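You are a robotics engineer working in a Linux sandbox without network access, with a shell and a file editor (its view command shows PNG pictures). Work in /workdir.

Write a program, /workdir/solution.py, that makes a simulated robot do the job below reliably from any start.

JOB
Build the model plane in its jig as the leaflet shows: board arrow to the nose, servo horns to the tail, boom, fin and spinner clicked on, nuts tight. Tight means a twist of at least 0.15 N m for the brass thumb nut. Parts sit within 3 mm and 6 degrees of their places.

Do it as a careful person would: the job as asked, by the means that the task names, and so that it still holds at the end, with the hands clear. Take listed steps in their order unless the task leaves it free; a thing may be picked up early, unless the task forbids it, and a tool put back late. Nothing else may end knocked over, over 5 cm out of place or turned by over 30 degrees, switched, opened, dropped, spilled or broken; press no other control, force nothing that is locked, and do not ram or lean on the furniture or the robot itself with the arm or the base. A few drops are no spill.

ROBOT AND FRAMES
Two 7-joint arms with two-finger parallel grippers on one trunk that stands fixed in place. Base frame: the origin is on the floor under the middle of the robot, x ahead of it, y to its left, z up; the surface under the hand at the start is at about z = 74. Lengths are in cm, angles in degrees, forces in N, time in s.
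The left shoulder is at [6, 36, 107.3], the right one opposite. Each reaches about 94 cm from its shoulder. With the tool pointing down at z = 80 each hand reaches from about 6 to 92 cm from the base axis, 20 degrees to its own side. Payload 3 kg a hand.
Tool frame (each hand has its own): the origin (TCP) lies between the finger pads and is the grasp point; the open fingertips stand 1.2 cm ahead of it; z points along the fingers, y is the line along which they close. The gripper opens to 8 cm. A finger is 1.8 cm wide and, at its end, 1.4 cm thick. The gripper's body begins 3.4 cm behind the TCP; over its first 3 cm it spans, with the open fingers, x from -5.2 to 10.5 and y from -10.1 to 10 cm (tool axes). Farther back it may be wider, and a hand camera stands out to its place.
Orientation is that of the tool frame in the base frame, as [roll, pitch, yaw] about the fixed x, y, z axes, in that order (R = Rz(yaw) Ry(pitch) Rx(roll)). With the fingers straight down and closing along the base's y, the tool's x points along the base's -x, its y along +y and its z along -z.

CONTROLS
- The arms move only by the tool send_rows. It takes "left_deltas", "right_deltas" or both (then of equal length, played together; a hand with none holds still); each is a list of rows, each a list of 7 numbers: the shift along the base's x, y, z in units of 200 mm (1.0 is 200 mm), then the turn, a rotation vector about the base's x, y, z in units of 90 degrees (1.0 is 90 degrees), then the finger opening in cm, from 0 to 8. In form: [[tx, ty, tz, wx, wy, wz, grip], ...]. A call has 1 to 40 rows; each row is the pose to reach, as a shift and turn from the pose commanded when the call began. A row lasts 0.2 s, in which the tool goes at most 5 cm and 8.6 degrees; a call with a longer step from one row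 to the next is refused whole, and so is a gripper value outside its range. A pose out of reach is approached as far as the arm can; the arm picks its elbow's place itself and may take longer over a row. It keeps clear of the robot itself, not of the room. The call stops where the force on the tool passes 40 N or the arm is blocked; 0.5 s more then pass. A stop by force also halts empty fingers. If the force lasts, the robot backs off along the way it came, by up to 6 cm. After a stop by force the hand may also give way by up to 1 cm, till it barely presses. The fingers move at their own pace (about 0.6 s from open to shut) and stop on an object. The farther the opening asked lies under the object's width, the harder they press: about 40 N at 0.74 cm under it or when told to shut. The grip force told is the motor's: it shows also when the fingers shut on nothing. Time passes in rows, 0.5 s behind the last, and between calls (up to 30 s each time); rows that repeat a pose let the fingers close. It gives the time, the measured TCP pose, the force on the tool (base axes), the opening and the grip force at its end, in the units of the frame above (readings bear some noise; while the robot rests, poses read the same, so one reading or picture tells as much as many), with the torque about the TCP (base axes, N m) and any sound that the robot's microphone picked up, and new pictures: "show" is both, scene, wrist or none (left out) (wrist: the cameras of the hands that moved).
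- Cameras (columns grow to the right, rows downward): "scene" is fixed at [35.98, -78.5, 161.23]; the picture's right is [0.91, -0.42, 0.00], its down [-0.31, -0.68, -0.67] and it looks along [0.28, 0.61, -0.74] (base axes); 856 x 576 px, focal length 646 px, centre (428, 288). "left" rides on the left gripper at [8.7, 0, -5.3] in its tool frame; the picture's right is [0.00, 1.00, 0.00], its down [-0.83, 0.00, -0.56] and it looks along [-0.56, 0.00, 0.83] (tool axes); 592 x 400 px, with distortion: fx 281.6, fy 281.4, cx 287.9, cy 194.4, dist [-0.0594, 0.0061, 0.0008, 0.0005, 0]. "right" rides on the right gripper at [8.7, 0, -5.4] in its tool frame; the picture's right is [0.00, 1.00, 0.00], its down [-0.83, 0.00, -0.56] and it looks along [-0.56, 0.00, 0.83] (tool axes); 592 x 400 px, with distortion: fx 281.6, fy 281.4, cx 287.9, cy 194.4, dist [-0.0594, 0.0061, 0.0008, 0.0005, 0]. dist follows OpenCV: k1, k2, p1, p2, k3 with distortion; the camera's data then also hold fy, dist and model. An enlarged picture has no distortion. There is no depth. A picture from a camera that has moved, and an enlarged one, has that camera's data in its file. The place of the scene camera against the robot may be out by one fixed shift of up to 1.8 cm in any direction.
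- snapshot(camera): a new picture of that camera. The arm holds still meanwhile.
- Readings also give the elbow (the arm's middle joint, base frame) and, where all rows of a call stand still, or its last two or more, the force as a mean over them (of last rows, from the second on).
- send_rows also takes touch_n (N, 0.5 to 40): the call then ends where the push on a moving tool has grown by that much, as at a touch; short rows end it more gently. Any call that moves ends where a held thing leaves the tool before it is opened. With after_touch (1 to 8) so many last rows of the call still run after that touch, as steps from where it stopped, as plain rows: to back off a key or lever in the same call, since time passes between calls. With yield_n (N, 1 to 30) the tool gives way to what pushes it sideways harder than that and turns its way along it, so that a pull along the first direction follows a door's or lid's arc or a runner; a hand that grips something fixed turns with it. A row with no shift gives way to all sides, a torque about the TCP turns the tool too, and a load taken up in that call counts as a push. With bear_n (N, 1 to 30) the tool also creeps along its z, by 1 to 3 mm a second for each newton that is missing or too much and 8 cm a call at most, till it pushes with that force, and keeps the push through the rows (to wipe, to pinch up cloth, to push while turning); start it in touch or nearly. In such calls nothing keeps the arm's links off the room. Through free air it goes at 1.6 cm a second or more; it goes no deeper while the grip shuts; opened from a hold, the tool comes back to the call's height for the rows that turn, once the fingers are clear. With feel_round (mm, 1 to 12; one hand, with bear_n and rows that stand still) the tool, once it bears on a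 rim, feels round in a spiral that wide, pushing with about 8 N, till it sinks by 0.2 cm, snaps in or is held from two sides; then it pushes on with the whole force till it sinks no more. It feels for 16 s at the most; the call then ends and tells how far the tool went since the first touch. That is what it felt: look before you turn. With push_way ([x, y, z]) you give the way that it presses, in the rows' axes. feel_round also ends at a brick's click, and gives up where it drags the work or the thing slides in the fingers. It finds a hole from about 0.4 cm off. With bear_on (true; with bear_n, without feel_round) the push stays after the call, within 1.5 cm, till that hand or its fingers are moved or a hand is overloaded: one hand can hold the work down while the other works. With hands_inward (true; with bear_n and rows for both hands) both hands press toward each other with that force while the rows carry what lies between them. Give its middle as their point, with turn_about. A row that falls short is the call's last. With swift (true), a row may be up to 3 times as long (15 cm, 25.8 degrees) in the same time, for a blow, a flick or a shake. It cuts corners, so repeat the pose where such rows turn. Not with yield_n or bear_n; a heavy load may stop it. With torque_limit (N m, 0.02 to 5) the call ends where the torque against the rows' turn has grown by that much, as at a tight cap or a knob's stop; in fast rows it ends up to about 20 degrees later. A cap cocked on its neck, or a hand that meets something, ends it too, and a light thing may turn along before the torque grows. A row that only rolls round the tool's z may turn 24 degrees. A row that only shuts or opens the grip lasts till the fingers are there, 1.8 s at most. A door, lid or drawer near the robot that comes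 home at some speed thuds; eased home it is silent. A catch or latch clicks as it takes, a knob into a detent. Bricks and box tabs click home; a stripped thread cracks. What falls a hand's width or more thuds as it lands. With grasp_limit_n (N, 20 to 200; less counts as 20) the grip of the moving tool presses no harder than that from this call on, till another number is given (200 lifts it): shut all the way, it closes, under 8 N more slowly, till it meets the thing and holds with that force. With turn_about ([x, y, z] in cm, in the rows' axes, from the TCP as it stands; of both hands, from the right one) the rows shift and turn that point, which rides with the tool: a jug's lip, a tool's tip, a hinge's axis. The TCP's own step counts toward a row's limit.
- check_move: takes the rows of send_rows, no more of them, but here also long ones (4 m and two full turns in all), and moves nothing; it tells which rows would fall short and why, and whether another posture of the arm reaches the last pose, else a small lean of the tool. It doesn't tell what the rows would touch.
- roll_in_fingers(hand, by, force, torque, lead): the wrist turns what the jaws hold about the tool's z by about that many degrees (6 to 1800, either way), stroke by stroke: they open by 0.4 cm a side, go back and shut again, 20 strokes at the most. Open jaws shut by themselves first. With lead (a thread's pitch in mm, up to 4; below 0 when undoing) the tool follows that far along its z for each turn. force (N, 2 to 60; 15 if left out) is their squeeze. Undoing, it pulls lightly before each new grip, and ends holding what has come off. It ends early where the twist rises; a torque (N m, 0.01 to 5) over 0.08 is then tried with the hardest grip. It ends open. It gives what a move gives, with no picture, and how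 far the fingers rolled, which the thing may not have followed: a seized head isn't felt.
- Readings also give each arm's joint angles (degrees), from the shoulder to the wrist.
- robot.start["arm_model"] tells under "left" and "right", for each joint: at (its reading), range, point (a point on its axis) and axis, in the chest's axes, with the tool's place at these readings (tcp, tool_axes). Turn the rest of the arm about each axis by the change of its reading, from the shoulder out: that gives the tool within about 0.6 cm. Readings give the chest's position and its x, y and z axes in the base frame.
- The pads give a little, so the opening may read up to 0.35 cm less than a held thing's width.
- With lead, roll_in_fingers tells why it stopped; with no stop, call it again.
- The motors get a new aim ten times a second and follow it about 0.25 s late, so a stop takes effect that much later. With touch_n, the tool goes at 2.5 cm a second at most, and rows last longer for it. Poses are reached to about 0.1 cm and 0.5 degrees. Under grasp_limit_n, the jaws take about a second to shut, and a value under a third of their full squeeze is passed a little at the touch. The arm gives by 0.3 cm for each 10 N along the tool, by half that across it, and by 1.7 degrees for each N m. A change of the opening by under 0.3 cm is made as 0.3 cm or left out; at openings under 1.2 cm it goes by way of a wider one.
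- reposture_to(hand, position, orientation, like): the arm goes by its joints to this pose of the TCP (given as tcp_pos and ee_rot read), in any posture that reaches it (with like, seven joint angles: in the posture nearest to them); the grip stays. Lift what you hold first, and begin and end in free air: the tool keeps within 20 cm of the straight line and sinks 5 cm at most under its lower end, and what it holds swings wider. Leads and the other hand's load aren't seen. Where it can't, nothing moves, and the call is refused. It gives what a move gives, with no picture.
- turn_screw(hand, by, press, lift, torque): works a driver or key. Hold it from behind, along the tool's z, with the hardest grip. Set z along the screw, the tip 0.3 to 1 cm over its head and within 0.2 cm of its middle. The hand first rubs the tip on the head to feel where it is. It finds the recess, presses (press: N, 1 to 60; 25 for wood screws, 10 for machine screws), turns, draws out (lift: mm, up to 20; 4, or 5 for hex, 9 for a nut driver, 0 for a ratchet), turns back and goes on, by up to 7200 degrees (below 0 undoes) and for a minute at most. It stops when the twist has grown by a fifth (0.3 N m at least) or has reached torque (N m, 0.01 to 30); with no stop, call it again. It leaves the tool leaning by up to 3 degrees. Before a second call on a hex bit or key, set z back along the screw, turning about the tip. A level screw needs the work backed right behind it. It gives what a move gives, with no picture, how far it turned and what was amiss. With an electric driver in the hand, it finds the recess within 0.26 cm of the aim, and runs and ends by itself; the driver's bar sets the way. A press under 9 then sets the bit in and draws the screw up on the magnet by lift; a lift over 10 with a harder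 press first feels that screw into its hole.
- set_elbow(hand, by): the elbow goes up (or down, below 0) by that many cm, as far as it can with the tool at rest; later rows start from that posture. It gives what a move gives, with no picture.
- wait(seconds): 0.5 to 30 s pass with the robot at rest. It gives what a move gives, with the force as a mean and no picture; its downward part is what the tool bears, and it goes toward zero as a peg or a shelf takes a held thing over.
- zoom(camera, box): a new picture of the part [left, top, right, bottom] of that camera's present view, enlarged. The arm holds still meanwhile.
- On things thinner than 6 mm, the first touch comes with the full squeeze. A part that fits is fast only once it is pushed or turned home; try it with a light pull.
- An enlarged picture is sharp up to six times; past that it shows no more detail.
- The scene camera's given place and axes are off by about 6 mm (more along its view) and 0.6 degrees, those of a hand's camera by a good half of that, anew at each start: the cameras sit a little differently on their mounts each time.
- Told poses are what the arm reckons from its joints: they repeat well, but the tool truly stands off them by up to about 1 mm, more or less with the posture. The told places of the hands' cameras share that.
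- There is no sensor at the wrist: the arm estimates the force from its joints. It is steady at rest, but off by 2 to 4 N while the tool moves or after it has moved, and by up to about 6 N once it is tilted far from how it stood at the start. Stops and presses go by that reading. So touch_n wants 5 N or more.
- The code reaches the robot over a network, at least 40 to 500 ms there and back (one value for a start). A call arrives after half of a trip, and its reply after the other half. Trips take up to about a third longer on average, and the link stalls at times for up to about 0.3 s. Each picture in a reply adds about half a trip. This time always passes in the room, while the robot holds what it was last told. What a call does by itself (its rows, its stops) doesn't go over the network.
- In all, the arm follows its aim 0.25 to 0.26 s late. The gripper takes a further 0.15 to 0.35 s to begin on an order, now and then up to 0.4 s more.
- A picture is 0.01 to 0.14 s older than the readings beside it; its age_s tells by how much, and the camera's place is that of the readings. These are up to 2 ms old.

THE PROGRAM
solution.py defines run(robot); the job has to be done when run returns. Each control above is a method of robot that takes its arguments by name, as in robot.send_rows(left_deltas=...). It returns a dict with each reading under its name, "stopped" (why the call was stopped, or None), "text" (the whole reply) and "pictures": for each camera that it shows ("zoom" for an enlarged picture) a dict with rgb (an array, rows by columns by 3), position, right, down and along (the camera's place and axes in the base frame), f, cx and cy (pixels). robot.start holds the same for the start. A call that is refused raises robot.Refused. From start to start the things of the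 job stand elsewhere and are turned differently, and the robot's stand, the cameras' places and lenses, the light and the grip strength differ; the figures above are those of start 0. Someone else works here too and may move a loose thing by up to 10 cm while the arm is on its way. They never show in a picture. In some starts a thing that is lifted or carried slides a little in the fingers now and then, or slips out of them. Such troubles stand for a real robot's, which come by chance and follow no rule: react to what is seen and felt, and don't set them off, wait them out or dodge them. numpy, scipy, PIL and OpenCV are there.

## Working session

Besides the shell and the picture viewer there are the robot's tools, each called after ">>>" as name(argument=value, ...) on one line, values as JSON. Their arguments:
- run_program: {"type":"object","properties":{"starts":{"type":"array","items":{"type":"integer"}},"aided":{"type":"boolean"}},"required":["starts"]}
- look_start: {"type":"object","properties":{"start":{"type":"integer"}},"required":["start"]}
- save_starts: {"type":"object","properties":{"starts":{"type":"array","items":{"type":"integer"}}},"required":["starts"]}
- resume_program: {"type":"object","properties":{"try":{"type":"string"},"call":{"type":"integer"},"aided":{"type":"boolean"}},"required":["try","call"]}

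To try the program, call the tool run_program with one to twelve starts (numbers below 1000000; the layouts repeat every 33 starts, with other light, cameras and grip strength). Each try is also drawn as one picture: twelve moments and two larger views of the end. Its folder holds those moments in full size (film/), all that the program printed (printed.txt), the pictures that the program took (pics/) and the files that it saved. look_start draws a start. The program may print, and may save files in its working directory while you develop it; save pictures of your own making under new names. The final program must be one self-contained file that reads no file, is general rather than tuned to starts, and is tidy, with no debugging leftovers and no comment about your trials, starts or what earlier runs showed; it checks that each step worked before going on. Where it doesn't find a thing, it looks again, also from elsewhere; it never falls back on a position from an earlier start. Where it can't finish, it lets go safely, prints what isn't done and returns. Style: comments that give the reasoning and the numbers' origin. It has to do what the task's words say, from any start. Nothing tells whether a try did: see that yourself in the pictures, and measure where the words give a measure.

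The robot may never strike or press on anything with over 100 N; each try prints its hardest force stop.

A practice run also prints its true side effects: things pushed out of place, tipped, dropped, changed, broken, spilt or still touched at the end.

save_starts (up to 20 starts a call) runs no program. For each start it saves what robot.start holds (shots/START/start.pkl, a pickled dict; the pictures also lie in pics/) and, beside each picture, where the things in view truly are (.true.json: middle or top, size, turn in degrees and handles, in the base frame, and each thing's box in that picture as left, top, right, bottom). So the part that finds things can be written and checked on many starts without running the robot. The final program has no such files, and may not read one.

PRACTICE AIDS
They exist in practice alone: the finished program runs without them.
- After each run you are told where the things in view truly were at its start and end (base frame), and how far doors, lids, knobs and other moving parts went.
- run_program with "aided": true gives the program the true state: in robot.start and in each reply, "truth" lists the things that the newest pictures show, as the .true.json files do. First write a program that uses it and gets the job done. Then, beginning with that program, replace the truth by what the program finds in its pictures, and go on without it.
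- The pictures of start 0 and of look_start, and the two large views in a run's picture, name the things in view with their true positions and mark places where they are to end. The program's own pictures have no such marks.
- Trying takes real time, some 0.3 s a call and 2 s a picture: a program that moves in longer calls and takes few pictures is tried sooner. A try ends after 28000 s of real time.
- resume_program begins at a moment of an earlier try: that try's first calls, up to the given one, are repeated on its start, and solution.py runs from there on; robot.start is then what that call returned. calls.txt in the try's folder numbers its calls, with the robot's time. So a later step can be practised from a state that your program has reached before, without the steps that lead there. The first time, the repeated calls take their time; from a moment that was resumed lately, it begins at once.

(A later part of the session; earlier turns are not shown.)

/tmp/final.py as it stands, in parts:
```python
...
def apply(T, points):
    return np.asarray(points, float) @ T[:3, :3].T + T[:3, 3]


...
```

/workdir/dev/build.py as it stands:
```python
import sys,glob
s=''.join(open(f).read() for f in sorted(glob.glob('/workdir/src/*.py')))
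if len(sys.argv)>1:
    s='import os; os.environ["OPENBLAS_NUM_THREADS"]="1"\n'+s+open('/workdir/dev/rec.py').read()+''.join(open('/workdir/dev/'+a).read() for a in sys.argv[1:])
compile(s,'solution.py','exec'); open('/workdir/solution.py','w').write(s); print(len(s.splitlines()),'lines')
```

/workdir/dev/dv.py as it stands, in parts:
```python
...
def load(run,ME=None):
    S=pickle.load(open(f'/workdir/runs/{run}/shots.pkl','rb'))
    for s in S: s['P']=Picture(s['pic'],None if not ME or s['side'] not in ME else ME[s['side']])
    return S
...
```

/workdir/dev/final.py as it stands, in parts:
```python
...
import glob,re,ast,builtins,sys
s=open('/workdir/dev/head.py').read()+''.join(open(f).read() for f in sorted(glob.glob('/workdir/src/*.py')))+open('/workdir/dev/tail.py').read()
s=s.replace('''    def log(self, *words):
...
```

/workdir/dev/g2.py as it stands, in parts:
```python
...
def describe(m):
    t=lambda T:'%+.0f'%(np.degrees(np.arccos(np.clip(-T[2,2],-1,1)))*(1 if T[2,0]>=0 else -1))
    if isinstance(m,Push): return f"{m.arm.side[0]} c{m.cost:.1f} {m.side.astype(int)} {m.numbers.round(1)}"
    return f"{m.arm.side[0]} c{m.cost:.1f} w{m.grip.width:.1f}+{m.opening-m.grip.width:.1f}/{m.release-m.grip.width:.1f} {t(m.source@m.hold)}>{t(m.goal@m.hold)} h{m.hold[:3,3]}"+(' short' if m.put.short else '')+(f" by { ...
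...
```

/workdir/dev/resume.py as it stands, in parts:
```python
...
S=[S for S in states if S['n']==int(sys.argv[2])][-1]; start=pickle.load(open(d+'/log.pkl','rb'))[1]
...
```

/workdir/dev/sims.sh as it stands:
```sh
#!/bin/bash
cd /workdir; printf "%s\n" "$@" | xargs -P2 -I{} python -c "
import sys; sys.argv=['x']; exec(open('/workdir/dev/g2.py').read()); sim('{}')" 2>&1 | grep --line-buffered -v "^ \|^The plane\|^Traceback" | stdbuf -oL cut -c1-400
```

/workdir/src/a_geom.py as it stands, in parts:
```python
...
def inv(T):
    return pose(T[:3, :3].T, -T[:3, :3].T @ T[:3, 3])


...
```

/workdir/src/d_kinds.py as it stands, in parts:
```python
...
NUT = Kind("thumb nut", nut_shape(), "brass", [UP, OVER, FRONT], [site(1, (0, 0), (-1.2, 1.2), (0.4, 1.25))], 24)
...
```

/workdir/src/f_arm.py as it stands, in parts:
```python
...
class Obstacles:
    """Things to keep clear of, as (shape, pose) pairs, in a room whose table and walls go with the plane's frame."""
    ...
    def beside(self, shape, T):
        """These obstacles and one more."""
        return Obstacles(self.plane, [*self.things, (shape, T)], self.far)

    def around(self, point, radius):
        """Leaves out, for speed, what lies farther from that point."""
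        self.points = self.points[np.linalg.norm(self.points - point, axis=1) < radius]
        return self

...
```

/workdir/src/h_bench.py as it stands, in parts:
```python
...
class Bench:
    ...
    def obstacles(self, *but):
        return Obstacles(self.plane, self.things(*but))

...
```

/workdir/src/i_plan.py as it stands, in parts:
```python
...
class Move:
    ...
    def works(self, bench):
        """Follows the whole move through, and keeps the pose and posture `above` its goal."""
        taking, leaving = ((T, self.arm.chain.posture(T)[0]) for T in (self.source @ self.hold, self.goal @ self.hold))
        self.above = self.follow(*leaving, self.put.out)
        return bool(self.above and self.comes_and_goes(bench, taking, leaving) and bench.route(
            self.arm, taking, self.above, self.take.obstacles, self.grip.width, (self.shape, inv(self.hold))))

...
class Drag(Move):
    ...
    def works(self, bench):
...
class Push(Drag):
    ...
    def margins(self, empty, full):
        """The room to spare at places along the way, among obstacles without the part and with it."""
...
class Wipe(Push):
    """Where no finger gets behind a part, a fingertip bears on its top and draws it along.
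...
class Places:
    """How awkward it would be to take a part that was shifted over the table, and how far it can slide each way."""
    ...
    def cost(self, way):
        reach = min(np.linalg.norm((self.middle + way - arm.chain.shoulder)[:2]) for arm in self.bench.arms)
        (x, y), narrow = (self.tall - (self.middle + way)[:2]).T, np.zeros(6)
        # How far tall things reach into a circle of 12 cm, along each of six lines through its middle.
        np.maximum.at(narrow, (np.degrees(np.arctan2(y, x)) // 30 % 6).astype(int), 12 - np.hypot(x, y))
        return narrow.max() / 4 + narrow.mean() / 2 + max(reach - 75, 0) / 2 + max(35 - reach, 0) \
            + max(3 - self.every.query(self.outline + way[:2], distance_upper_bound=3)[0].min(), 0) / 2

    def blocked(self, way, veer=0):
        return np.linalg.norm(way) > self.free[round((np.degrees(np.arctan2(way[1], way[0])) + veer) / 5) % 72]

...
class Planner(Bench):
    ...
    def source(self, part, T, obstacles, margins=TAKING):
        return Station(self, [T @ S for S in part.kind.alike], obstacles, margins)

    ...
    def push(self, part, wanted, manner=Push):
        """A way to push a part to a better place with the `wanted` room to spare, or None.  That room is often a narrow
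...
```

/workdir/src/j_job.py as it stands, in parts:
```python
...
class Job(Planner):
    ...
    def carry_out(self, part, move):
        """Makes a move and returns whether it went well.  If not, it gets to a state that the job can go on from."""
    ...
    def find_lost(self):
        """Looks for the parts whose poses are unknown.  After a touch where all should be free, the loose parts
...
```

```bash
cd /workdir && cat dev/resume.py; sed -n 43,100p dev/rec.py; sed -n 150,175p runs/044_start170/log.txt | cut -c1-150; python -c "
import pickle; print([S['n'] for S in pickle.load(open('runs/044_start170/states.pkl','rb'))])"
```

```text
"usage: resume.py run [call [code]]: lists the checkpoints, or builds solution.py to go on from one"
import sys,pickle,glob,base64,zlib,subprocess,numpy as np,cv2
d=sorted(glob.glob(f'/workdir/runs/{sys.argv[1]}*'))[-1]; states=pickle.load(open(d+'/states.pkl','rb'))
if len(sys.argv)<3: print(d,sorted({(S['n'],sum(S['mounted'])) for S in states})); sys.exit()
S=[S for S in states if S['n']==int(sys.argv[2])][-1]; start=pickle.load(open(d+'/log.pkl','rb'))[1]
start['pictures']={k:{**v,'rgb':cv2.imencode('.png',np.zeros_like(cv2.imdecode(np.frombuffer(v['rgb'],np.uint8),1)))[1].tobytes()} for k,v in start['pictures'].items()}
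blob=base64.b64encode(zlib.compress(pickle.dumps((start,S)))).decode()
code=open('/workdir/dev/'+sys.argv[3]).read() if len(sys.argv)>3 else 'def go_on(b): b.build(); b.finish()\n'
open('/workdir/dev/s5.py','w').write(code+f'\nBLOB="{blob}"\n@guarded\ndef run(robot):\n    go_on(resumed(robot,BLOB))\n')
subprocess.run([sys.executable,'/workdir/dev/build.py','s5.py'])
def state_of(b):
    return dict(plane=b.plane, leaflet=b.leaflet, cams=[(a.camera.error, a.camera.cast) for a in b.arms], parts=[p.T for p in b.parts],
                mounted=[p.mounted for p in b.parts], arms=[(a.aim, a.opening, 0) for a in b.arms], pushes=[p.pushes for p in b.parts], seen=[p.last_seen for p in b.parts], n=b.robot.n)
def harness(b):
    f = open("log.txt", "w"); states = []
    def log(*w): f.write("%d " % b.robot.n + " ".join(map(str, w)) + "\n"); f.flush()
    def checkpoint():
        states.append(state_of(b)); _pk.dump(states, open("states.pkl", "wb"))
        if len(states) == 1: _pk.dump(states[0], open("state.pkl", "wb"))
    b.log, b.checkpoint = log, checkpoint
def restore(b, S):
    b.plane, b.leaflet = S["plane"], S["leaflet"]
    for a, (e, c), (aim, op, ck) in zip(b.arms, S["cams"], S["arms"]): a.camera.error, a.camera.cast, a.aim, a.opening = e, c, aim, op
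    for p, T, m in zip(b.parts, S["parts"], S["mounted"]): p.T, p.mounted = T, m
    for p, k, s in zip(b.parts, S.get("pushes", []), S.get("seen", [])): p.pushes, p.last_seen = k, s
def said(arm): return " / ".join(arm.reply["text"].split("chest axes")[1].split("\n")[1:])[:420]
def resumed(robot, blob):
    import base64, zlib
    start, S = _pk.loads(zlib.decompress(base64.b64decode(blob)))
    robot._f.seek(0); robot._f.truncate(); robot.note("start", start)
    for _ in range(S["n"]): robot.note("call", "old", {}, {})
    robot.n = S["n"]
    robot.start = {**start, "pictures": {k: {**v, "rgb": cv2.imdecode(np.frombuffer(v["rgb"], np.uint8), 1)} for k, v in start["pictures"].items()}}
    b = Job(robot); harness(b); restore(b, S); o = robot.wait(seconds=0.5)
    for a in b.arms: a.read(o)
    b.checkpoint(); return b
Arm.force = property(lambda a: np.array(a.reply.get(a.side + "_mean force", a.reply[a.side + "_contact_force"]), float))
339   down 0.0413401066573795
341   pushes [(np.float64(-5.2), np.float64(-0.43)), (np.float64(-9.0), np.float64(-0.73)), (np.float64(-9.8), np.float64(-0.82)), (np.float64(-10.3),
341   pushes [(np.float64(3.7), np.float64(0.03)), (np.float64(3.4), np.float64(0.14)), (np.float64(3.2), np.float64(0.13)), (np.float64(2.5), np.floa
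341   pushes [(np.float64(-3.8), np.float64(-0.34)), (np.float64(-8.7), np.float64(-0.69)), (np.float64(-9.9), np.float64(-0.94)), (np.float64(-9.9), 
341   pushes [(np.float64(5.0), np.float64(0.16)), (np.float64(4.5), np.float64(0.13)), (np.float64(3.8), np.float64(0.07)), (np.float64(1.6), np.floa
341 spinner blocked by red-tipped wing
341 red-tipped wing move r c0.4 w1.8+1.2/0.7 -0>-0 h[-1.54  0.    1.95]
347   sight 0.73/1067 [-0.02  0.07 -0.06] [-0.29 -0.12  0.23]
351   sight 0.76/695 [-0.03 -0.   -0.07] [-0.13  0.32  0.13]
352   shut gap 1.78 of 1.80 20.1
358   hold 0.73 0.74/642 [-0.05 -0.04  0.09] [ 0.01 -0.84  0.06] [-0.05 -0.04  0.09] [ 0.02 -0.87  0.06]
360   down 0.025736156175492745
362   pushes [(np.float64(4.4), np.float64(0.11)), (np.float64(4.3), np.float64(0.09)), (np.float64(4.0), np.float64(0.06)), (np.float64(3.9), np.floa
362   pushes [(np.float64(3.8), np.float64(0.08)), (np.float64(3.6), np.float64(0.05)), (np.float64(3.4), np.float64(0.15)), (np.float64(2.8), np.floa
362   pushes [(np.float64(4.4), np.float64(0.1)), (np.float64(4.4), np.float64(0.09)), (np.float64(4.3), np.float64(0.08)), (np.float64(4.1), np.float
362 spinner push r c2.3 [ 0 -1  0] [-1.4 18.4  2.3  3.6  0.9  0.3 12. ]
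367   sight 0.92/122 [-0.02  0.07  0.02] [ 0.07 -0.41  0.41]
370   pushed stopped in row 10 (right hand): the force on the tool changed by as much as was asked; the commanded pose now lies on the row's line, as 
379 spinner            merit 0.24 0.91/0.53 0.92/0.41 0.85/0.37 0.90/0.41 0.91/0.39 0.91/0.41 0.91/0.42 0.91/0.38 0.91/0.38 0.91/0.45 0.91/0.50 0.91/0
381 spinner            merit 0.24 0.77/0.59 0.78/0.45 0.75/0.43 0.77/0.46 0.77/0.46 0.77/0.49 0.77/0.48 0.77/0.39 0.77/0.42 0.77/0.42 0.77/0.38 0.77/0
387   aloft spinner 0.57 0.69/357 [   9.15    6.42    1.16 -180.     82.    168.52] None 0.19350128838140424
387   pushes [(np.float64(-2.7), np.float64(-0.3)), (np.float64(-2.8), np.float64(-0.36)), (np.float64(-3.0), np.float64(-0.37)), (np.float64(-3.2), n
387   pushes [(np.float64(-2.9), np.float64(-0.4)), (np.float64(-3.1), np.float64(-0.34)), (np.float64(-3.1), np.float64(-0.38)), (np.float64(-3.2), n
387   pushes [(np.float64(-2.6), np.float64(-0.34)), (np.float64(-3.0), np.float64(-0.35)), (np.float64(-3.0), np.float64(-0.42)), (np.float64(-3.7), 
387   pushes [(np.float64(-2.4), np.float64(-0.32)), (np.float64(-2.8), np.float64(-0.37)), (np.float64(-3.1), np.float64(-0.37)), (np.float64(-3.2), 
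387 boom move l c5.6 w2.9+0.6/0.7 -10>+66 h[-13.6    0.97   3.31]
[30, 51, 73, 95, 116, 137, 160, 183, 206, 228, 228, 228, 228, 228, 245, 250, 250, 267, 267, 282, 305, 305, 318, 341, 341, 362, 374, 407, 412, 437, 455, 476]
```

```bash
cd /workdir && cat > dev/w1.py <<'E'
def where(b,p): return np.r_[apply(inv(b.plane)@p.T,p.shape.middle),(inv(b.plane)@p.T)[:3,2]].round(2)
def wipe(b,part,p):
    before=where(b,part); b.carry_out(part,p); b.find_lost()
    print(part.kind.name,describe(p),'asked',(inv(b.plane)[:3,:3]@(p.goal-p.source)[:3,3]).round(1),'from',before,'to',where(b,part),flush=True)
def some(b,part,lean):
    take=b.source(part,part.T,b.obstacles(part)); mid=apply(part.T,part.shape.middle); places=Places(b,part)
    empty=Obstacles(b.plane,take.obstacles.things,.8).around(mid,36); full=empty.beside(part.shape,part.T).around(mid,24)
    for _ in range(3000):
        n=b.random.uniform(Wipe.LOW,Wipe.HIGH); n[4]=6
        if not lean-8<np.hypot(n[1],n[2])<lean+8: continue
        p=Wipe(take.arms[b.random.integers(len(take.arms))],part,take,(X,-X,Y,-Y)[b.random.integers(4)],n)
        if not places.blocked(9*p.way) and places.cost(6*p.way)<places.here+1 and all(m>.4 for m in p.margins(empty,full)) and p.works(b): return p
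def go_on(b):
    b.find_lost(); part=b.parts[-1]
    for k in range(2):
        p=b.push(part,.2,Wipe)
        if p: wipe(b,part,p)
    for part in [p for p in b.parts if p.kind is NUT]:
        for lean in (25,45):
            p=some(b,part,lean)
            if p: wipe(b,part,p)
E
grep -n "^NUT\|^SPACER\| NUT =\|SPACER" src/d_kinds.py | head -3; python dev/resume.py 044_start170 374 w1.py
```

```text
97:SPACER = Kind("spacer", spacer_shape(), "blue", [UP, FRONT], [site(1, (0, 0), (-0.6, 0.6), (0.05, 1.25))], 24)
116:NUT = Kind("thumb nut", nut_shape(), "brass", [UP, OVER, FRONT], [site(1, (0, 0), (-1.2, 1.2), (0.4, 1.25))], 24)
122:KIT = [*WINGS, TAILPLANE, FIN, BOOM, BRIDGE, BATTERY, PROPELLER, MOTOR, BOARD, RECEIVER, *[NUT] * 2, *[SPACER] * 4,
2745 lines
```

>>> resume_program(try="runs/044_start170", call=374)

```text
start 170: the program ran to its end; ended at 1045 s after 111 calls; force stops 0; side effects: none; picture: runs/045_start170/film.png
truly, at the start (base frame, cm): yellow battery middle [48.4, 21.5, 75.1], turned -3.0 degrees; purple receiver middle [51.0, 47.9, 74.9], turned -169.0 degrees; tail servo middle [64.4, 33.9, 75.8], turned -175.0 degrees; tail servo middle [48.4, 29.3, 75.8], turned 122.0 degrees; blue spacer middle [65.5, 40.8, 74.6], turned 103.0 degrees; blue spacer middle [47.9, -8.8, 74.6], turned -28.0 degrees; blue spacer middle [59.2, 36.7, 74.6], turned -22.0 degrees; blue spacer middle [78.9, 13.9, 74.6], turned -146.0 degrees; controller board middle [65.8, -32.4, 74.5], turned 19.0 degrees; cardboard tailplane middle [59.3, 23.5, 74.6], turned 8.0 degrees; green-tipped wing middle [48.3, -18.6, 75.5], turned -115.0 degrees; red-tipped wing middle [78.1, -24.8, 75.5], turned 175.0 degrees; wing bridge middle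 [92.1, 35.1, 74.4], turned 37.0 degrees; red motor middle [84.5, -10.9, 76.7], turned -61.0 degrees; small propeller middle [79.6, 5.2, 74.5], turned -155.0 degrees; tail boom middle [77.5, 25.3, 75.0], turned -43.0 degrees
truly, at the end (base frame, cm): yellow battery middle [67.0, -12.8, 82.0], turned -90.0 degrees; purple receiver middle [67.1, 6.9, 81.8], turned 89.0 degrees; tail servo middle [68.7, 2.6, 82.7], turned -90.0 degrees; tail servo middle [65.4, 2.5, 82.7], turned -90.0 degrees; blue spacer middle [65.2, -5.3, 81.5], turned -146.0 degrees; blue spacer middle [65.2, -1.8, 81.5], turned -84.0 degrees; blue spacer middle [68.8, -5.3, 81.5], turned -118.0 degrees; controller board middle [67.0, -3.6, 82.7], turned -90.0 degrees; cardboard tailplane middle [59.3, 23.5, 74.6], turned 8.0 degrees; green-tipped wing middle [48.3, -18.6, 75.5], turned -115.0 degrees; red-tipped wing middle [81.4, -33.7, 75.5], turned -80.0 degrees; wing bridge middle [80.5, 39.1, 74.4], turned 52.0 degrees; red motor middle [38.9, 10.3, 76.7], turned 130.0 degrees; small propeller middle [58.6, 48.4, 74.5], turned 20.0 degrees; tail boom middle [77.5, 25.3, 75.0], turned -43.0 degrees; cardboard fin middle [61.3, -46.7, 74.6], turned 26.0 degrees
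spinner r c0.9 [1 0 0] [144.1 -41.7  -6.4  -4.    2.5  -9.6] asked [ 0.4  2.5 -0. ] from [10.56  6.12  1.06  0.97 -0.19 -0.12] to [11.06  8.08  1.06  0.93 -0.35 -0.13]
spinner r c0.8 [ 0 -1  0] [-5.3 13.4  5.7  3.8  8.5 30.2] asked [7.4 4.3 0. ] from [11.06  8.08  1.06  0.93 -0.35 -0.13] to [11.38  8.86  1.04  0.86 -0.47 -0.17]
thumb nut l c1.1 [-1  0  0] [167.2   9.3 -22.5   2.6   6.  -46.8] asked [-4.4 -4.1 -0. ] from [ -6.63 -16.43   0.65   0.     0.     1.  ] to [-10.9  -20.62   0.65   0.    -0.     1.  ]
thumb nut r c1.4 [1 0 0] [-171.2   31.4   21.4   -1.8    6.    39. ] asked [-3.8  4.7 -0. ] from [-10.9  -20.62   0.65   0.    -0.     1.  ] to [-14.69 -16.01   0.65  -0.    -0.     1.  ]
thumb nut r c0.9 [ 0 -1  0] [ 48.3 -10.6 -17.6   3.1   6.  -27. ] asked [ 5.3 -2.7  0. ] from [  0.14 -30.74   0.65  -0.    -0.     1.  ] to [  3.08 -32.21   0.65   0.    -0.     1.  ]
thumb nut l c2.0 [-1  0  0] [-138.9  -27.1   32.5   -1.6    6.    33.9] asked [ 3.3 -5.   0. ] from [  3.08 -32.21   0.65   0.    -0.     1.  ] to [  5.66 -36.33   0.65   0.     0.     1.  ]
485 calls, sim 1044 s, real 279 s
```

```bash
cd /workdir && grep "bears\|pushed" runs/045_start170/log.txt | cut -c1-170; python dev/resume.py 044_start170 374
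```

```text
394   bears [ 70.8  -17.99  77.04] [ 1.34 -1.28  4.26]
395   pushed stopped in row 5 (right hand): the force on the tool changed by as much as was asked; the commanded pose now lies on the row's line, as far along as the tool
410   bears [ 74.32 -18.83  77.02] [-1.25 -0.21  4.12]
411   pushed stopped in row 5 (right hand): the force on the tool changed by as much as was asked; the commanded pose now lies on the row's line, as far along as the tool
427   bears [51.65  6.1  77.97] [0.78 0.9  4.87]
428   pushed None [ 0.8 -1.7  3.1]
444   bears [46.8   5.04 77.8 ] [-0.66  0.68  3.95]
445   pushed None [-1.3 -0.8  6.1]
460   bears [39.44 -5.87 77.87] [ 2.47 -2.39  4.93]
461   pushed stopped in row 7 (right hand): the force on the tool changed by as much as was asked; the commanded pose now lies on the row's line, as far along as the tool
477   bears [35.85 -8.17 78.02] [ 0.26 -0.1   4.97]
478   pushed None [2.5 0.  4.5]
2725 lines
```

>>> resume_program(try="runs/044_start170", call=374)

```text
start 170: the program ran to its end; ended at 1739 s after 392 calls; force stops 0; side effects: none; picture: runs/046_start170/film.png
truly, at the start (base frame, cm): yellow battery middle [48.4, 21.5, 75.1], turned -3.0 degrees; purple receiver middle [51.0, 47.9, 74.9], turned -169.0 degrees; tail servo middle [64.4, 33.9, 75.8], turned -175.0 degrees; tail servo middle [48.4, 29.3, 75.8], turned 122.0 degrees; blue spacer middle [65.5, 40.8, 74.6], turned 103.0 degrees; blue spacer middle [47.9, -8.8, 74.6], turned -28.0 degrees; blue spacer middle [59.2, 36.7, 74.6], turned -22.0 degrees; blue spacer middle [78.9, 13.9, 74.6], turned -146.0 degrees; controller board middle [65.8, -32.4, 74.5], turned 19.0 degrees; cardboard tailplane middle [59.3, 23.5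, 74.6], turned 8.0 degrees; green-tipped wing middle [48.3, -18.6, 75.5], turned -115.0 degrees; red-tipped wing middle [78.1, -24.8, 75.5], turned 175.0 degrees; wing bridge middle [92.1, 35.1, 74.4], turned 37.0 degrees; red motor middle [84.5, -10.9, 76.7], turned -61.0 degrees; small propeller middle [79.6, 5.2, 74.5], turned -155.0 degrees; tail boom middle [77.5, 25.3, 75.0], turned -43.0 degrees
truly, at the end (base frame, cm): yellow battery middle [67.0, -12.6, 82.0], turned -90.0 degrees; purple receiver middle [67.1, 7.0, 81.8], turned 90.0 degrees; tail servo middle [68.7, 2.6, 82.7], turned -90.0 degrees; tail servo middle [65.4, 2.6, 82.7], turned -90.0 degrees; blue spacer middle [68.8, -5.2, 81.5], turned -117.0 degrees; controller board middle [67.0, -3.4, 82.7], turned -90.0 degrees; cardboard tailplane middle [67.1, 25.4, 83.4], turned -90.0 degrees; green-tipped wing middle [55.2, -4.5, 82.9], turned -90.0 degrees; red-tipped wing middle [78.8, -4.5, 82.9], turned -90.0 degrees; wing bridge middle [67.1, -7.5, 84.8], turned 90.0 degrees; red motor middle [67.1, -19.2, 82.8], turned 90.0 degrees; small propeller middle [67.1, -20.4, 82.7], turned 11.0 degrees; tail boom middle [67.0, 18.6, 83.3], turned -90.0 degrees; cardboard fin middle [67.1, 25.7, 88.0], turned -90.0 degrees; brass thumb nut middle [72.5, -7.5, 85.8], turned 43.0 degrees; brass thumb nut middle [61.5, -7.5, 85.8], turned 76.0 degrees
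The plane is built.
766 calls, sim 1739 s, real 1599 s
```

```bash
cd /workdir && grep -v "merit\|sight\|hold\|shut\|base\|seat\|  in \|press" runs/046_start170/log.txt | cut -c1-170 | sed 's/np.float64//g' | head -50; cat runs/046_start170/printed.txt
```

```text
388   aloft spinner 0.56 0.68/359 [   9.16    6.4     1.15 -180.     81.22  168.72] None 0.17897120413451661
388   pushes [((-3.2), (-0.46)), ((-3.8), (-0.47)), ((-3.8), (-0.45)), ((-3.9), (-0.42)), 
388   pushes [((-3.2), (-0.37)), ((-3.3), (-0.46)), ((-3.3), (-0.45)), ((-3.3), (-0.46)), 
388   pushes [((6.4), (0.2)), ((5.9), (0.22)), ((5.6), (0.13)), ((5.4), (0.18)), (np.float
388 spinner wipe r c1.0 [ 0 -1  0] [141.6 -40.7  -2.2  -4.    4.2  43.4]
394   bears [ 70.52 -17.98  77.38] [ 1.24 -1.32  4.08]
395   pushed None [ 0.9 -0.9 -2.4]
402   pushes [((5.9), (0.43)), ((5.4), (0.37)), ((3.5), (0.08)), ((3.4), (0.24)), (np.floa
402 spinner push r c2.8 [ 0 -1  0] [-6.7 19.8 14.1 -2.5 10.1  0.9  0.4]
409   pushed None [ 1.6 -1.2 -3.1]
418 boom move l c5.6 w2.9+0.6/0.7 -10>+66 h[-13.6    0.97   3.31]
436   down 0.04950659989036279
438 boom mount r c0.2 w2.0+1.2/0.7 -0>-0 h[0.   0.   1.45]
463 tailplane mount l c0.5 w1.6+1.2/0.7 +0>+0 h[-0.36  0.    1.65]
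486 fin move r c3.9 w4.4+0.6/0.7 -36>+46 h[0.   1.25 1.2 ]
506   down 0.04973497688788303
508 fin mount r c2.3 w1.8+1.2/0.7 -30>-30 h[1.88 0.   1.76]
529   on left 0.03 [-0.03 -0.04 -0.02] [-4.32 -6.03  7.61] True heard: snap
534 red-tipped wing mount r c0.8 w1.8+1.2/0.7 +0>-0 h[0.  0.  3.2]
556 green-tipped wing mount r c0.8 w1.8+1.2/0.7 -0>-0 h[0.  0.  3.2]
579 bridge mount l c0.5 w2.6+1.2/0.7 -0>-0 h[ 0.   -0.    1.39]
602 thumb nut move r c0.4 w2.4+1.2/0.7 +20>+20 h[-0.12  0.    1.61]
617   down 0.030555072824647273
619 thumb nut mount l c0.0 w2.4+1.2/0.7 -0>+0 h[-0.   0.   1.4]
636   roll [61.46 -7.46 87.11] 3.7 fingers rolled: 1100.0 / strokes: 7
637   roll [61.53 -7.4  86.85] 3.46 fingers rolled: 910.0 / strokes: 6
638   roll [61.49 -7.5  86.81] 3.46 fingers rolled: 184.0 / strokes: 4 / stopped: the twist at the wrist rose to the torque asked for
642 thumb nut mount r c0.0 w2.4+1.2/0.7 -0>+0 h[-0.   0.   1.4]
659   roll [72.52 -7.41 86.82] 3.5 fingers rolled: 1190.0 / strokes: 7
660   roll [72.55 -7.42 86.58] 3.5 fingers rolled: 900.0 / strokes: 6
661   roll [72.54 -7.42 86.54] 3.53 fingers rolled: 101.0 / strokes: 3 / stopped: the twist at the wrist rose to the torque asked for
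665 motor mount r c1.7 w2.8+1.2/0.7 +40>-50 h[-0.21  0.    2.58]
687 propeller move l c0.4 w1.5+1.2/0.7 -0>-0 h[0.  0.  1.4]
706   down 0.031722338292862404
708 propeller mount r c2.4 w1.5+1.2/0.7 +40>-50 h[-0.22  0.    1.73]
731 spinner mount r c0.6 w2.2+1.2/0.7 +28>+20 h[-0.58  0.    1.18]
765   propeller turned by 1.1 0.61/306 right [-0.   -1.   -0.01]
The plane is built.
766 calls, sim 1739 s, real 1599 s
```

```bash
cd /workdir && cp -r src bak/c15 && sed -i "s#glob.glob('/workdir/src/\*.py')#glob.glob(os.environ.get('SRC','/workdir/src')+'/*.py')#" dev/lib.py && (SRC=/workdir/bak/c15 nohup dev/sims.sh 039_start137 044_start170 039_start132 039_start135 039_start153 043_start138 044_start141 043_start142 043_start146 043_start149 044_start150 043_start152 > sims.out 2>&1 &); python dev/final.py /tmp/final.py; awk 'length>125 {print FILENAME":"FNR": "length": "$0}' /tmp/final.py | cut -d: -f2- ; wc /tmp/final.py
```

```text
unused in place {'R'}
never used: set() attributes: set()
unknown: set()
2636 lines, longest 141
491: 131:                     cuts = front[:, None] + (back - front[:, None]) * (front[:, None, 2:] - 1) / (front[:, None, 2:] - back[:, 2:])
511: 130:         shade = cv2.morphologyEx(np.where(hidden | (saturation > 0.3), 9, value), cv2.MORPH_OPEN, np.ones((size, size), np.uint8))
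963: 133: PALM = Shape([slab([(s * x, z) for s in SIDES for x, z in ((1.8, -3.4), (2.1, -4.2), (2.7, -9))], -10.3, 10.3, "white", turn(X, 90)),
1028: 130:         return np.linalg.norm(elbow - shoulder) + np.linalg.norm(wrist - elbow) - np.hypot(np.hypot(x, y) - np.hypot(u, v), z - w)
1202: 126:         if self.grasp is not None and ("left the tool" in (self.reply["stopped"] or "") or abs(self.gap - self.grasp) > 0.25):
1332: 126:         return np.minimum(self.fronts[0].travel(x, beside, z, sideways, most), self.fronts[1].travel(x, y, z, sideways, most))
1363: 127:         return 2 * np.abs(self.faces[np.abs(self.faces[..., 0]) < 1.05 + self.sideways[-1], 1]).max(initial=self.thickness / 2)
1369: 132:         covered = np.min([(np.abs(x - self.sideways[:, None]) < 0.78).astype(float) @ (np.abs(z[:, None] - self.deeper - 0.3) < 0.8)
1387: 126:             lowest = min((tips @ tool[2, :3]).min() - min(margin.tips, 0.17), (PALM.points @ tool[2, :3]).min() - margin.body)
1392: 129:             costs[fits & (self.deeper < margin.travel(local, self.width, self.sideways, self.deeper[-1])[:, None])] = margin.cost
1604: 139:         trials = [self.plane @ shift(x, y, 0) @ turn(Z, a) for x in range(-12, 9) for y in np.arange(17, 31, 0.5) for a in range(-6, 7, 2)]
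1645: 139:                     if merit >= most - 0.4 * abs(most) and len(rivals) < 6 and not any(kind.same(T, other, 0.5, 8) for _, other in rivals):
1650: 132:                     rivals += [(rivals[0][0], kind.grounded(shift(*middle) @ S @ kind.rests[0] @ shift(*-kind.shape.middle), table))
1656: 132:                 places.append(max(((fit.proof + 0.6 * share + 0.4 * min(most, 1), fit) for fit, share in fits), key=lambda f: f[0]))
1669: 128:             twins = [(p.shape, p.T) for p in self.parts if p.T is not None and p is not part and p.kind.keys[0] == kind.keys[0]]
1671: 130:         patterns = [Pattern(kind.shape, rest, key, side=side) for rest in kind.rests for key in kind.keys for side in kind.halves]
1674: 141:                  for merit, _, T in candidates([pattern], views, self.plane[2, 3] + z, lambda at: near.query(at)[0] < kind.shape.radius + 1)]
1692: 129:     down, tilt = np.degrees(np.arccos(np.clip(-R[..., 2, 2], -1, 1))), np.degrees(np.arcsin(np.minimum(np.abs(R[..., 2, 1]), 1)))
1867: 128:         for shifted, obstacles in itertools.chain([(0 * way, full), along[-1]], *(places[k::7] for k in (3, 0, 5, 1, 4, 2, 6))):
1891: 129:     LOW, HIGH, STRIDE = np.array([(-180, 180, 150), (-50, 55, 100), (-45, 45, 90), (-4, 4, 16), (2.5, 17, 30), (-50, 50, 150)]).T
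1916: 126:                            or things.gap(part.shape, shift(*cm * way) @ part.T) < least), 18) for way in ring(0, 0, 0, 1, 72)]
1994: 131:         spots = apply(self.plane, list(itertools.product(np.arange(-52, 46, 2.0), np.arange(-38 + part.shape.radius, 20, 2), [0])))
2000: 141:             reach, apart = (np.linalg.norm((spots - point)[:, :2], axis=1) for point in (arm.chain.shoulder, self.other(arm).parking[:3, 3]))
2017: 130:                     poses = [part.kind.grounded(shift(*spot) @ S @ rock @ centred, table) for S in spins(count) for rock in rocks]
2066: 136:         anywhere = next((move for stop in via for move in itertools.islice(moves(part.kind, take, stop), 12) if move.works(self)), None)
2083: 127:         for some in filter(None, (goals[:len(goals) // 2:1 + len(goals) // 30], goals[len(goals) // 2::1 + len(goals) // 20])):
2114: 127:             guesses += heapq.nlargest(8, (rated(arm, side, random.uniform(manner.LOW, manner.HIGH), -25) for _ in range(1000)))
2569: 130:                 T = part.kind.grounded(shift(*self.spots(part, self.obstacles(part))[0] - apply(T, part.shape.middle)) @ T, table)
  2636  19241 148361 /tmp/final.py
```

```bash
cd /workdir && cat dev/head.py dev/tail.py; sed -n 1,150p src/c_vision.py
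```

```text
"""Builds the model plane in its jig, in the leaflet's order.

The hand cameras first take stock: they find the jig, the leaflet and the twenty parts by their colours and fit
measured shapes to the edges in the pictures.  For each step an arm and a grip are then planned that have room both
where the part lies and where it goes; a part that lies awkwardly is first set down elsewhere, drawn or pushed.
Each part is looked at again before it is gripped, in the fingers, and in its place.  Whatever is found moved,
or slips out, is searched for and taken anew.
"""



def run(robot):
    job = Job(robot)
    try:
        job.take_stock()
        job.build()
    except (Trouble, Failure) as reason:
        print(f"The job can't be finished: {reason}.")
    finally:
        job.finish()


# ----------------------------------------------------------------------------------------------
# Pictures, and fitting a shape's edges to them.
# ----------------------------------------------------------------------------------------------

TABLE = 74.0

# Colours against the bare table's (which counts as grey of value 1): hue and its tolerance in degrees,
# then the spans of saturation and value.  Taken from the parts' pixels under different lights.
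PAINTS = {"white": (0, 180, -1, 0.2, 1.27, 99), "black": (0, 180, -1, 2, 0, 0.42), "slate": (0, 180, -1, 0.22, 0.25, 0.78),
          "grey": (0, 180, -1, 0.22, 0.3, 0.88), "yellow": (47, 9, 0.5, 2, 0.3, 99), "brass": (46, 10, 0.42, 2, 0.2, 99),
          "orange": (19, 8, 0.42, 2, 0.3, 99), "red": (0, 11, 0.42, 2, 0.25, 99), "card": (31, 8, 0.24, 0.54, 0.6, 99),
          "wood": (32, 10, 0.26, 0.7, 0.25, 99), "purple": (262, 20, 0.17, 2, 0.3, 99), "blue": (221, 17, 0.35, 2, 0.25, 99),
          "mint": (135, 28, 0.11, 0.4, 0.8, 99), "green": (138, 22, 0.36, 2, 0.3, 99)}


def ramp(value, edge, width):
    return np.clip((value - edge) / width + 0.5, 0, 1)


class Camera:
    """What is known about one camera: how it sits against its told place, and how it shows the table's grey."""

    def __init__(self):
        self.error, self.cast = np.eye(4), None


class Picture:
    """One picture as from a plain pinhole camera.  T is the camera's pose: x right, y down, z ahead."""

    def __init__(self, data, camera, hand=()):
        rgb = np.ascontiguousarray(data["rgb"][:, :, :3])
        self.height, self.width = rgb.shape[:2]
        # The told centre counts from the picture's corner, OpenCV from the first pixel's middle.
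        self.f, self.centre = float(data["f"]), np.array([data["cx"], data["cy"]], float) - 0.5
        if data.get("dist") is not None:
            K = np.array([[self.f, 0, self.centre[0]], [0, data.get("fy", self.f), self.centre[1]], [0, 0, 1]])
            plain = K.copy()
            plain[1, 1] = self.f
            maps = cv2.initUndistortRectifyMap(K, np.array(data["dist"], float), None, plain,
                                               (self.width, self.height), cv2.CV_32FC1)
            rgb = cv2.remap(rgb, *maps, cv2.INTER_CUBIC, borderMode=cv2.BORDER_REPLICATE)
        self.rgb, self.camera, self.hand = rgb, camera, list(hand)
        axes = np.array([data["right"], data["down"], data["along"]], float).T
        self.told = pose(Rotation.from_matrix(axes).as_matrix(), data["position"])

    @property
    def T(self):
        return self.told @ self.camera.error

    @property
    def eye(self):
        return self.T[:3, 3]

    @cached_property
    def smooth(self):
        return cv2.GaussianBlur(self.rgb.astype(np.float32), (0, 0), 0.8)

    def scale(self, point):
        """Pixels to the cm at that point."""
        return self.f / max(apply(inv(self.T), point)[2], 3)

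    def pixels(self, local):
        """Where points given in the camera's frame show."""
        return self.centre + self.f * local[..., :2] / np.maximum(local[..., 2:], 1e-3)

    def project(self, points):
        return self.pixels(apply(inv(self.T), points))

    def inside(self, uv, border=0):
        return (uv[..., 0] >= border) & (uv[..., 0] <= self.width - 1 - border) \
            & (uv[..., 1] >= border) & (uv[..., 1] <= self.height - 1 - border)

    def on_level(self, uv, z):
        """The points at height z that show at these pixels."""
        uv = np.asarray(uv, float)
        rays = np.concatenate([(uv - self.centre) / self.f, np.ones(uv.shape[:-1] + (1,))], -1) @ self.T[:3, :3].T
        return self.eye + rays * (z - self.eye[2]) / np.minimum(rays[..., 2:], -1e-3)

    def covered(self, things, grown=0):
        """A mask of the pixels that these (shape, pose) pairs cover, grown by so many pixels."""
        mask = np.zeros((self.height, self.width), np.uint8)
        for shape, T in things:
            M = inv(self.T) @ T
            for solid in shape.solids:
                local = apply(M, solid.points)
                front, back = local[local[:, 2] >= 1], local[local[:, 2] < 1]
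                if len(front):
                    # What reaches behind the camera is cut off 1 cm ahead of it.
                    cuts = front[:, None] + (back - front[:, None]) * (front[:, None, 2:] - 1) / (front[:, None, 2:] - back[:, 2:])
                    uv = self.pixels(np.vstack([front, cuts.reshape(-1, 3)]))
                    cv2.fillConvexPoly(mask, cv2.convexHull((uv * 8).astype(np.int32)), 1, cv2.LINE_8, 3)
        return cv2.dilate(mask, np.ones((2 * grown + 1,) * 2, np.uint8)) > 0

    def paints(self, hidden):
        """For each paint, how well each pixel agrees with it (0 to 255).  Most of what isn't hidden is table."""
        rgb = cv2.GaussianBlur(self.rgb.astype(np.float32), (0, 0), 0.6) + 1
        few, bare = rgb[::6, ::6], ~hidden[::6, ::6] | hidden.all()
        if self.camera.cast is None:
            self.camera.cast = np.median(few[bare] / few[bare].mean(1, keepdims=True), axis=0)
        few = few / self.camera.cast
        bare &= np.ptp(few, axis=2) < 0.2 * few.max(2)
        # The table's brightness varies with shadows: take the median over a third of a radian round each pixel.
        level = np.where(bare, few.max(2), np.median(few.max(2)[bare]) if bare.any() else 128)
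        level = cv2.medianBlur(np.clip(level, 1, 255).astype(np.uint8), int(self.f / 36) * 2 + 1)
        level = cv2.resize(level.astype(np.float32), (self.width, self.height))
        hue, saturation, value = cv2.split(cv2.cvtColor(rgb / self.camera.cast / level[..., None], cv2.COLOR_RGB2HSV))
        # A white part in the plane's shade is only brighter than that shade: what is left when spots under 3.3 cm go.
        size = int(3.3 * self.f / max(self.eye[2] - TABLE, 10))
        shade = cv2.morphologyEx(np.where(hidden | (saturation > 0.3), 9, value), cv2.MORPH_OPEN, np.ones((size, size), np.uint8))
        values = {"white": value / np.clip(shade + 0.08, 0.5, 1)}
        return {name: (255 * ramp(tolerance, np.abs((hue - h + 180) % 360 - 180), 5 if tolerance < 180 else 1e-3)
                       * ramp(saturation, s0, 0.08) * ramp(s1, saturation, 0.08)
                       * ramp(values.get(name, value), v0, 0.15 * v0 + 1e-3) * ramp(v1, value, 0.15)).astype(np.uint8)
                for name, (h, tolerance, s0, s1, v0, v1) in PAINTS.items()}


class Trace:
    """The edges of a shape that should show in a picture, and the steps in colour found beside them.

    `reach` is how many pixels to either side are searched; `others` are (shape, pose) pairs that may hide it.
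    """

    def __init__(self, picture, shape, T, reach, others=(), most=500, region=None):
        self.picture = picture
        M = inv(picture.T) @ T
        eye = inv(M)[:3, 3]
        rays = unit(eye - shape.at)
        c1, c2 = np.sum(shape.n1 * rays, 1), np.sum(shape.n2 * rays, 1)
        i = np.flatnonzero(np.where(shape.smooth, c1 * c2 < 0, np.maximum(c1, c2) > 0.1))
        if region is not None:
            i = i[region(shape.at[i])]
        local = apply(M, shape.at[i])
        uv = picture.pixels(local)
        seen = (local[:, 2] > 1) & picture.inside(uv, 4)
        i, local, uv = i[seen], local[seen], uv[seen]
        tangent = picture.pixels(local + shape.along[i] @ M[:3, :3].T * shape.length[i, None]) - uv
        run = np.cumsum(np.linalg.norm(tangent, axis=1))
        spacing = max(2.5, run[-1] / (1.5 * most)) if len(run) else 1
        pick = np.flatnonzero(np.diff(np.floor(run / spacing), prepend=0) > 0)
        pick = pick[~shape.hides(eye, shape.at[i[pick]])]
        for other, place in [*others, *picture.hand]:
            N = inv(place) @ T
            pick = pick[~other.hides(apply(N, eye), apply(N, shape.at[i[pick]]), other.slack)]
        self.index = i[pick]
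        self.at, self.uv, self.tangent = shape.at[self.index], uv[pick], unit(tangent[pick])
        self.outline = (c1 * c2)[self.index] < 0
        self.normal = self.tangent[:, ::-1] * (1, -1)
        self._search(int(np.ceil(reach)) + 1)
```

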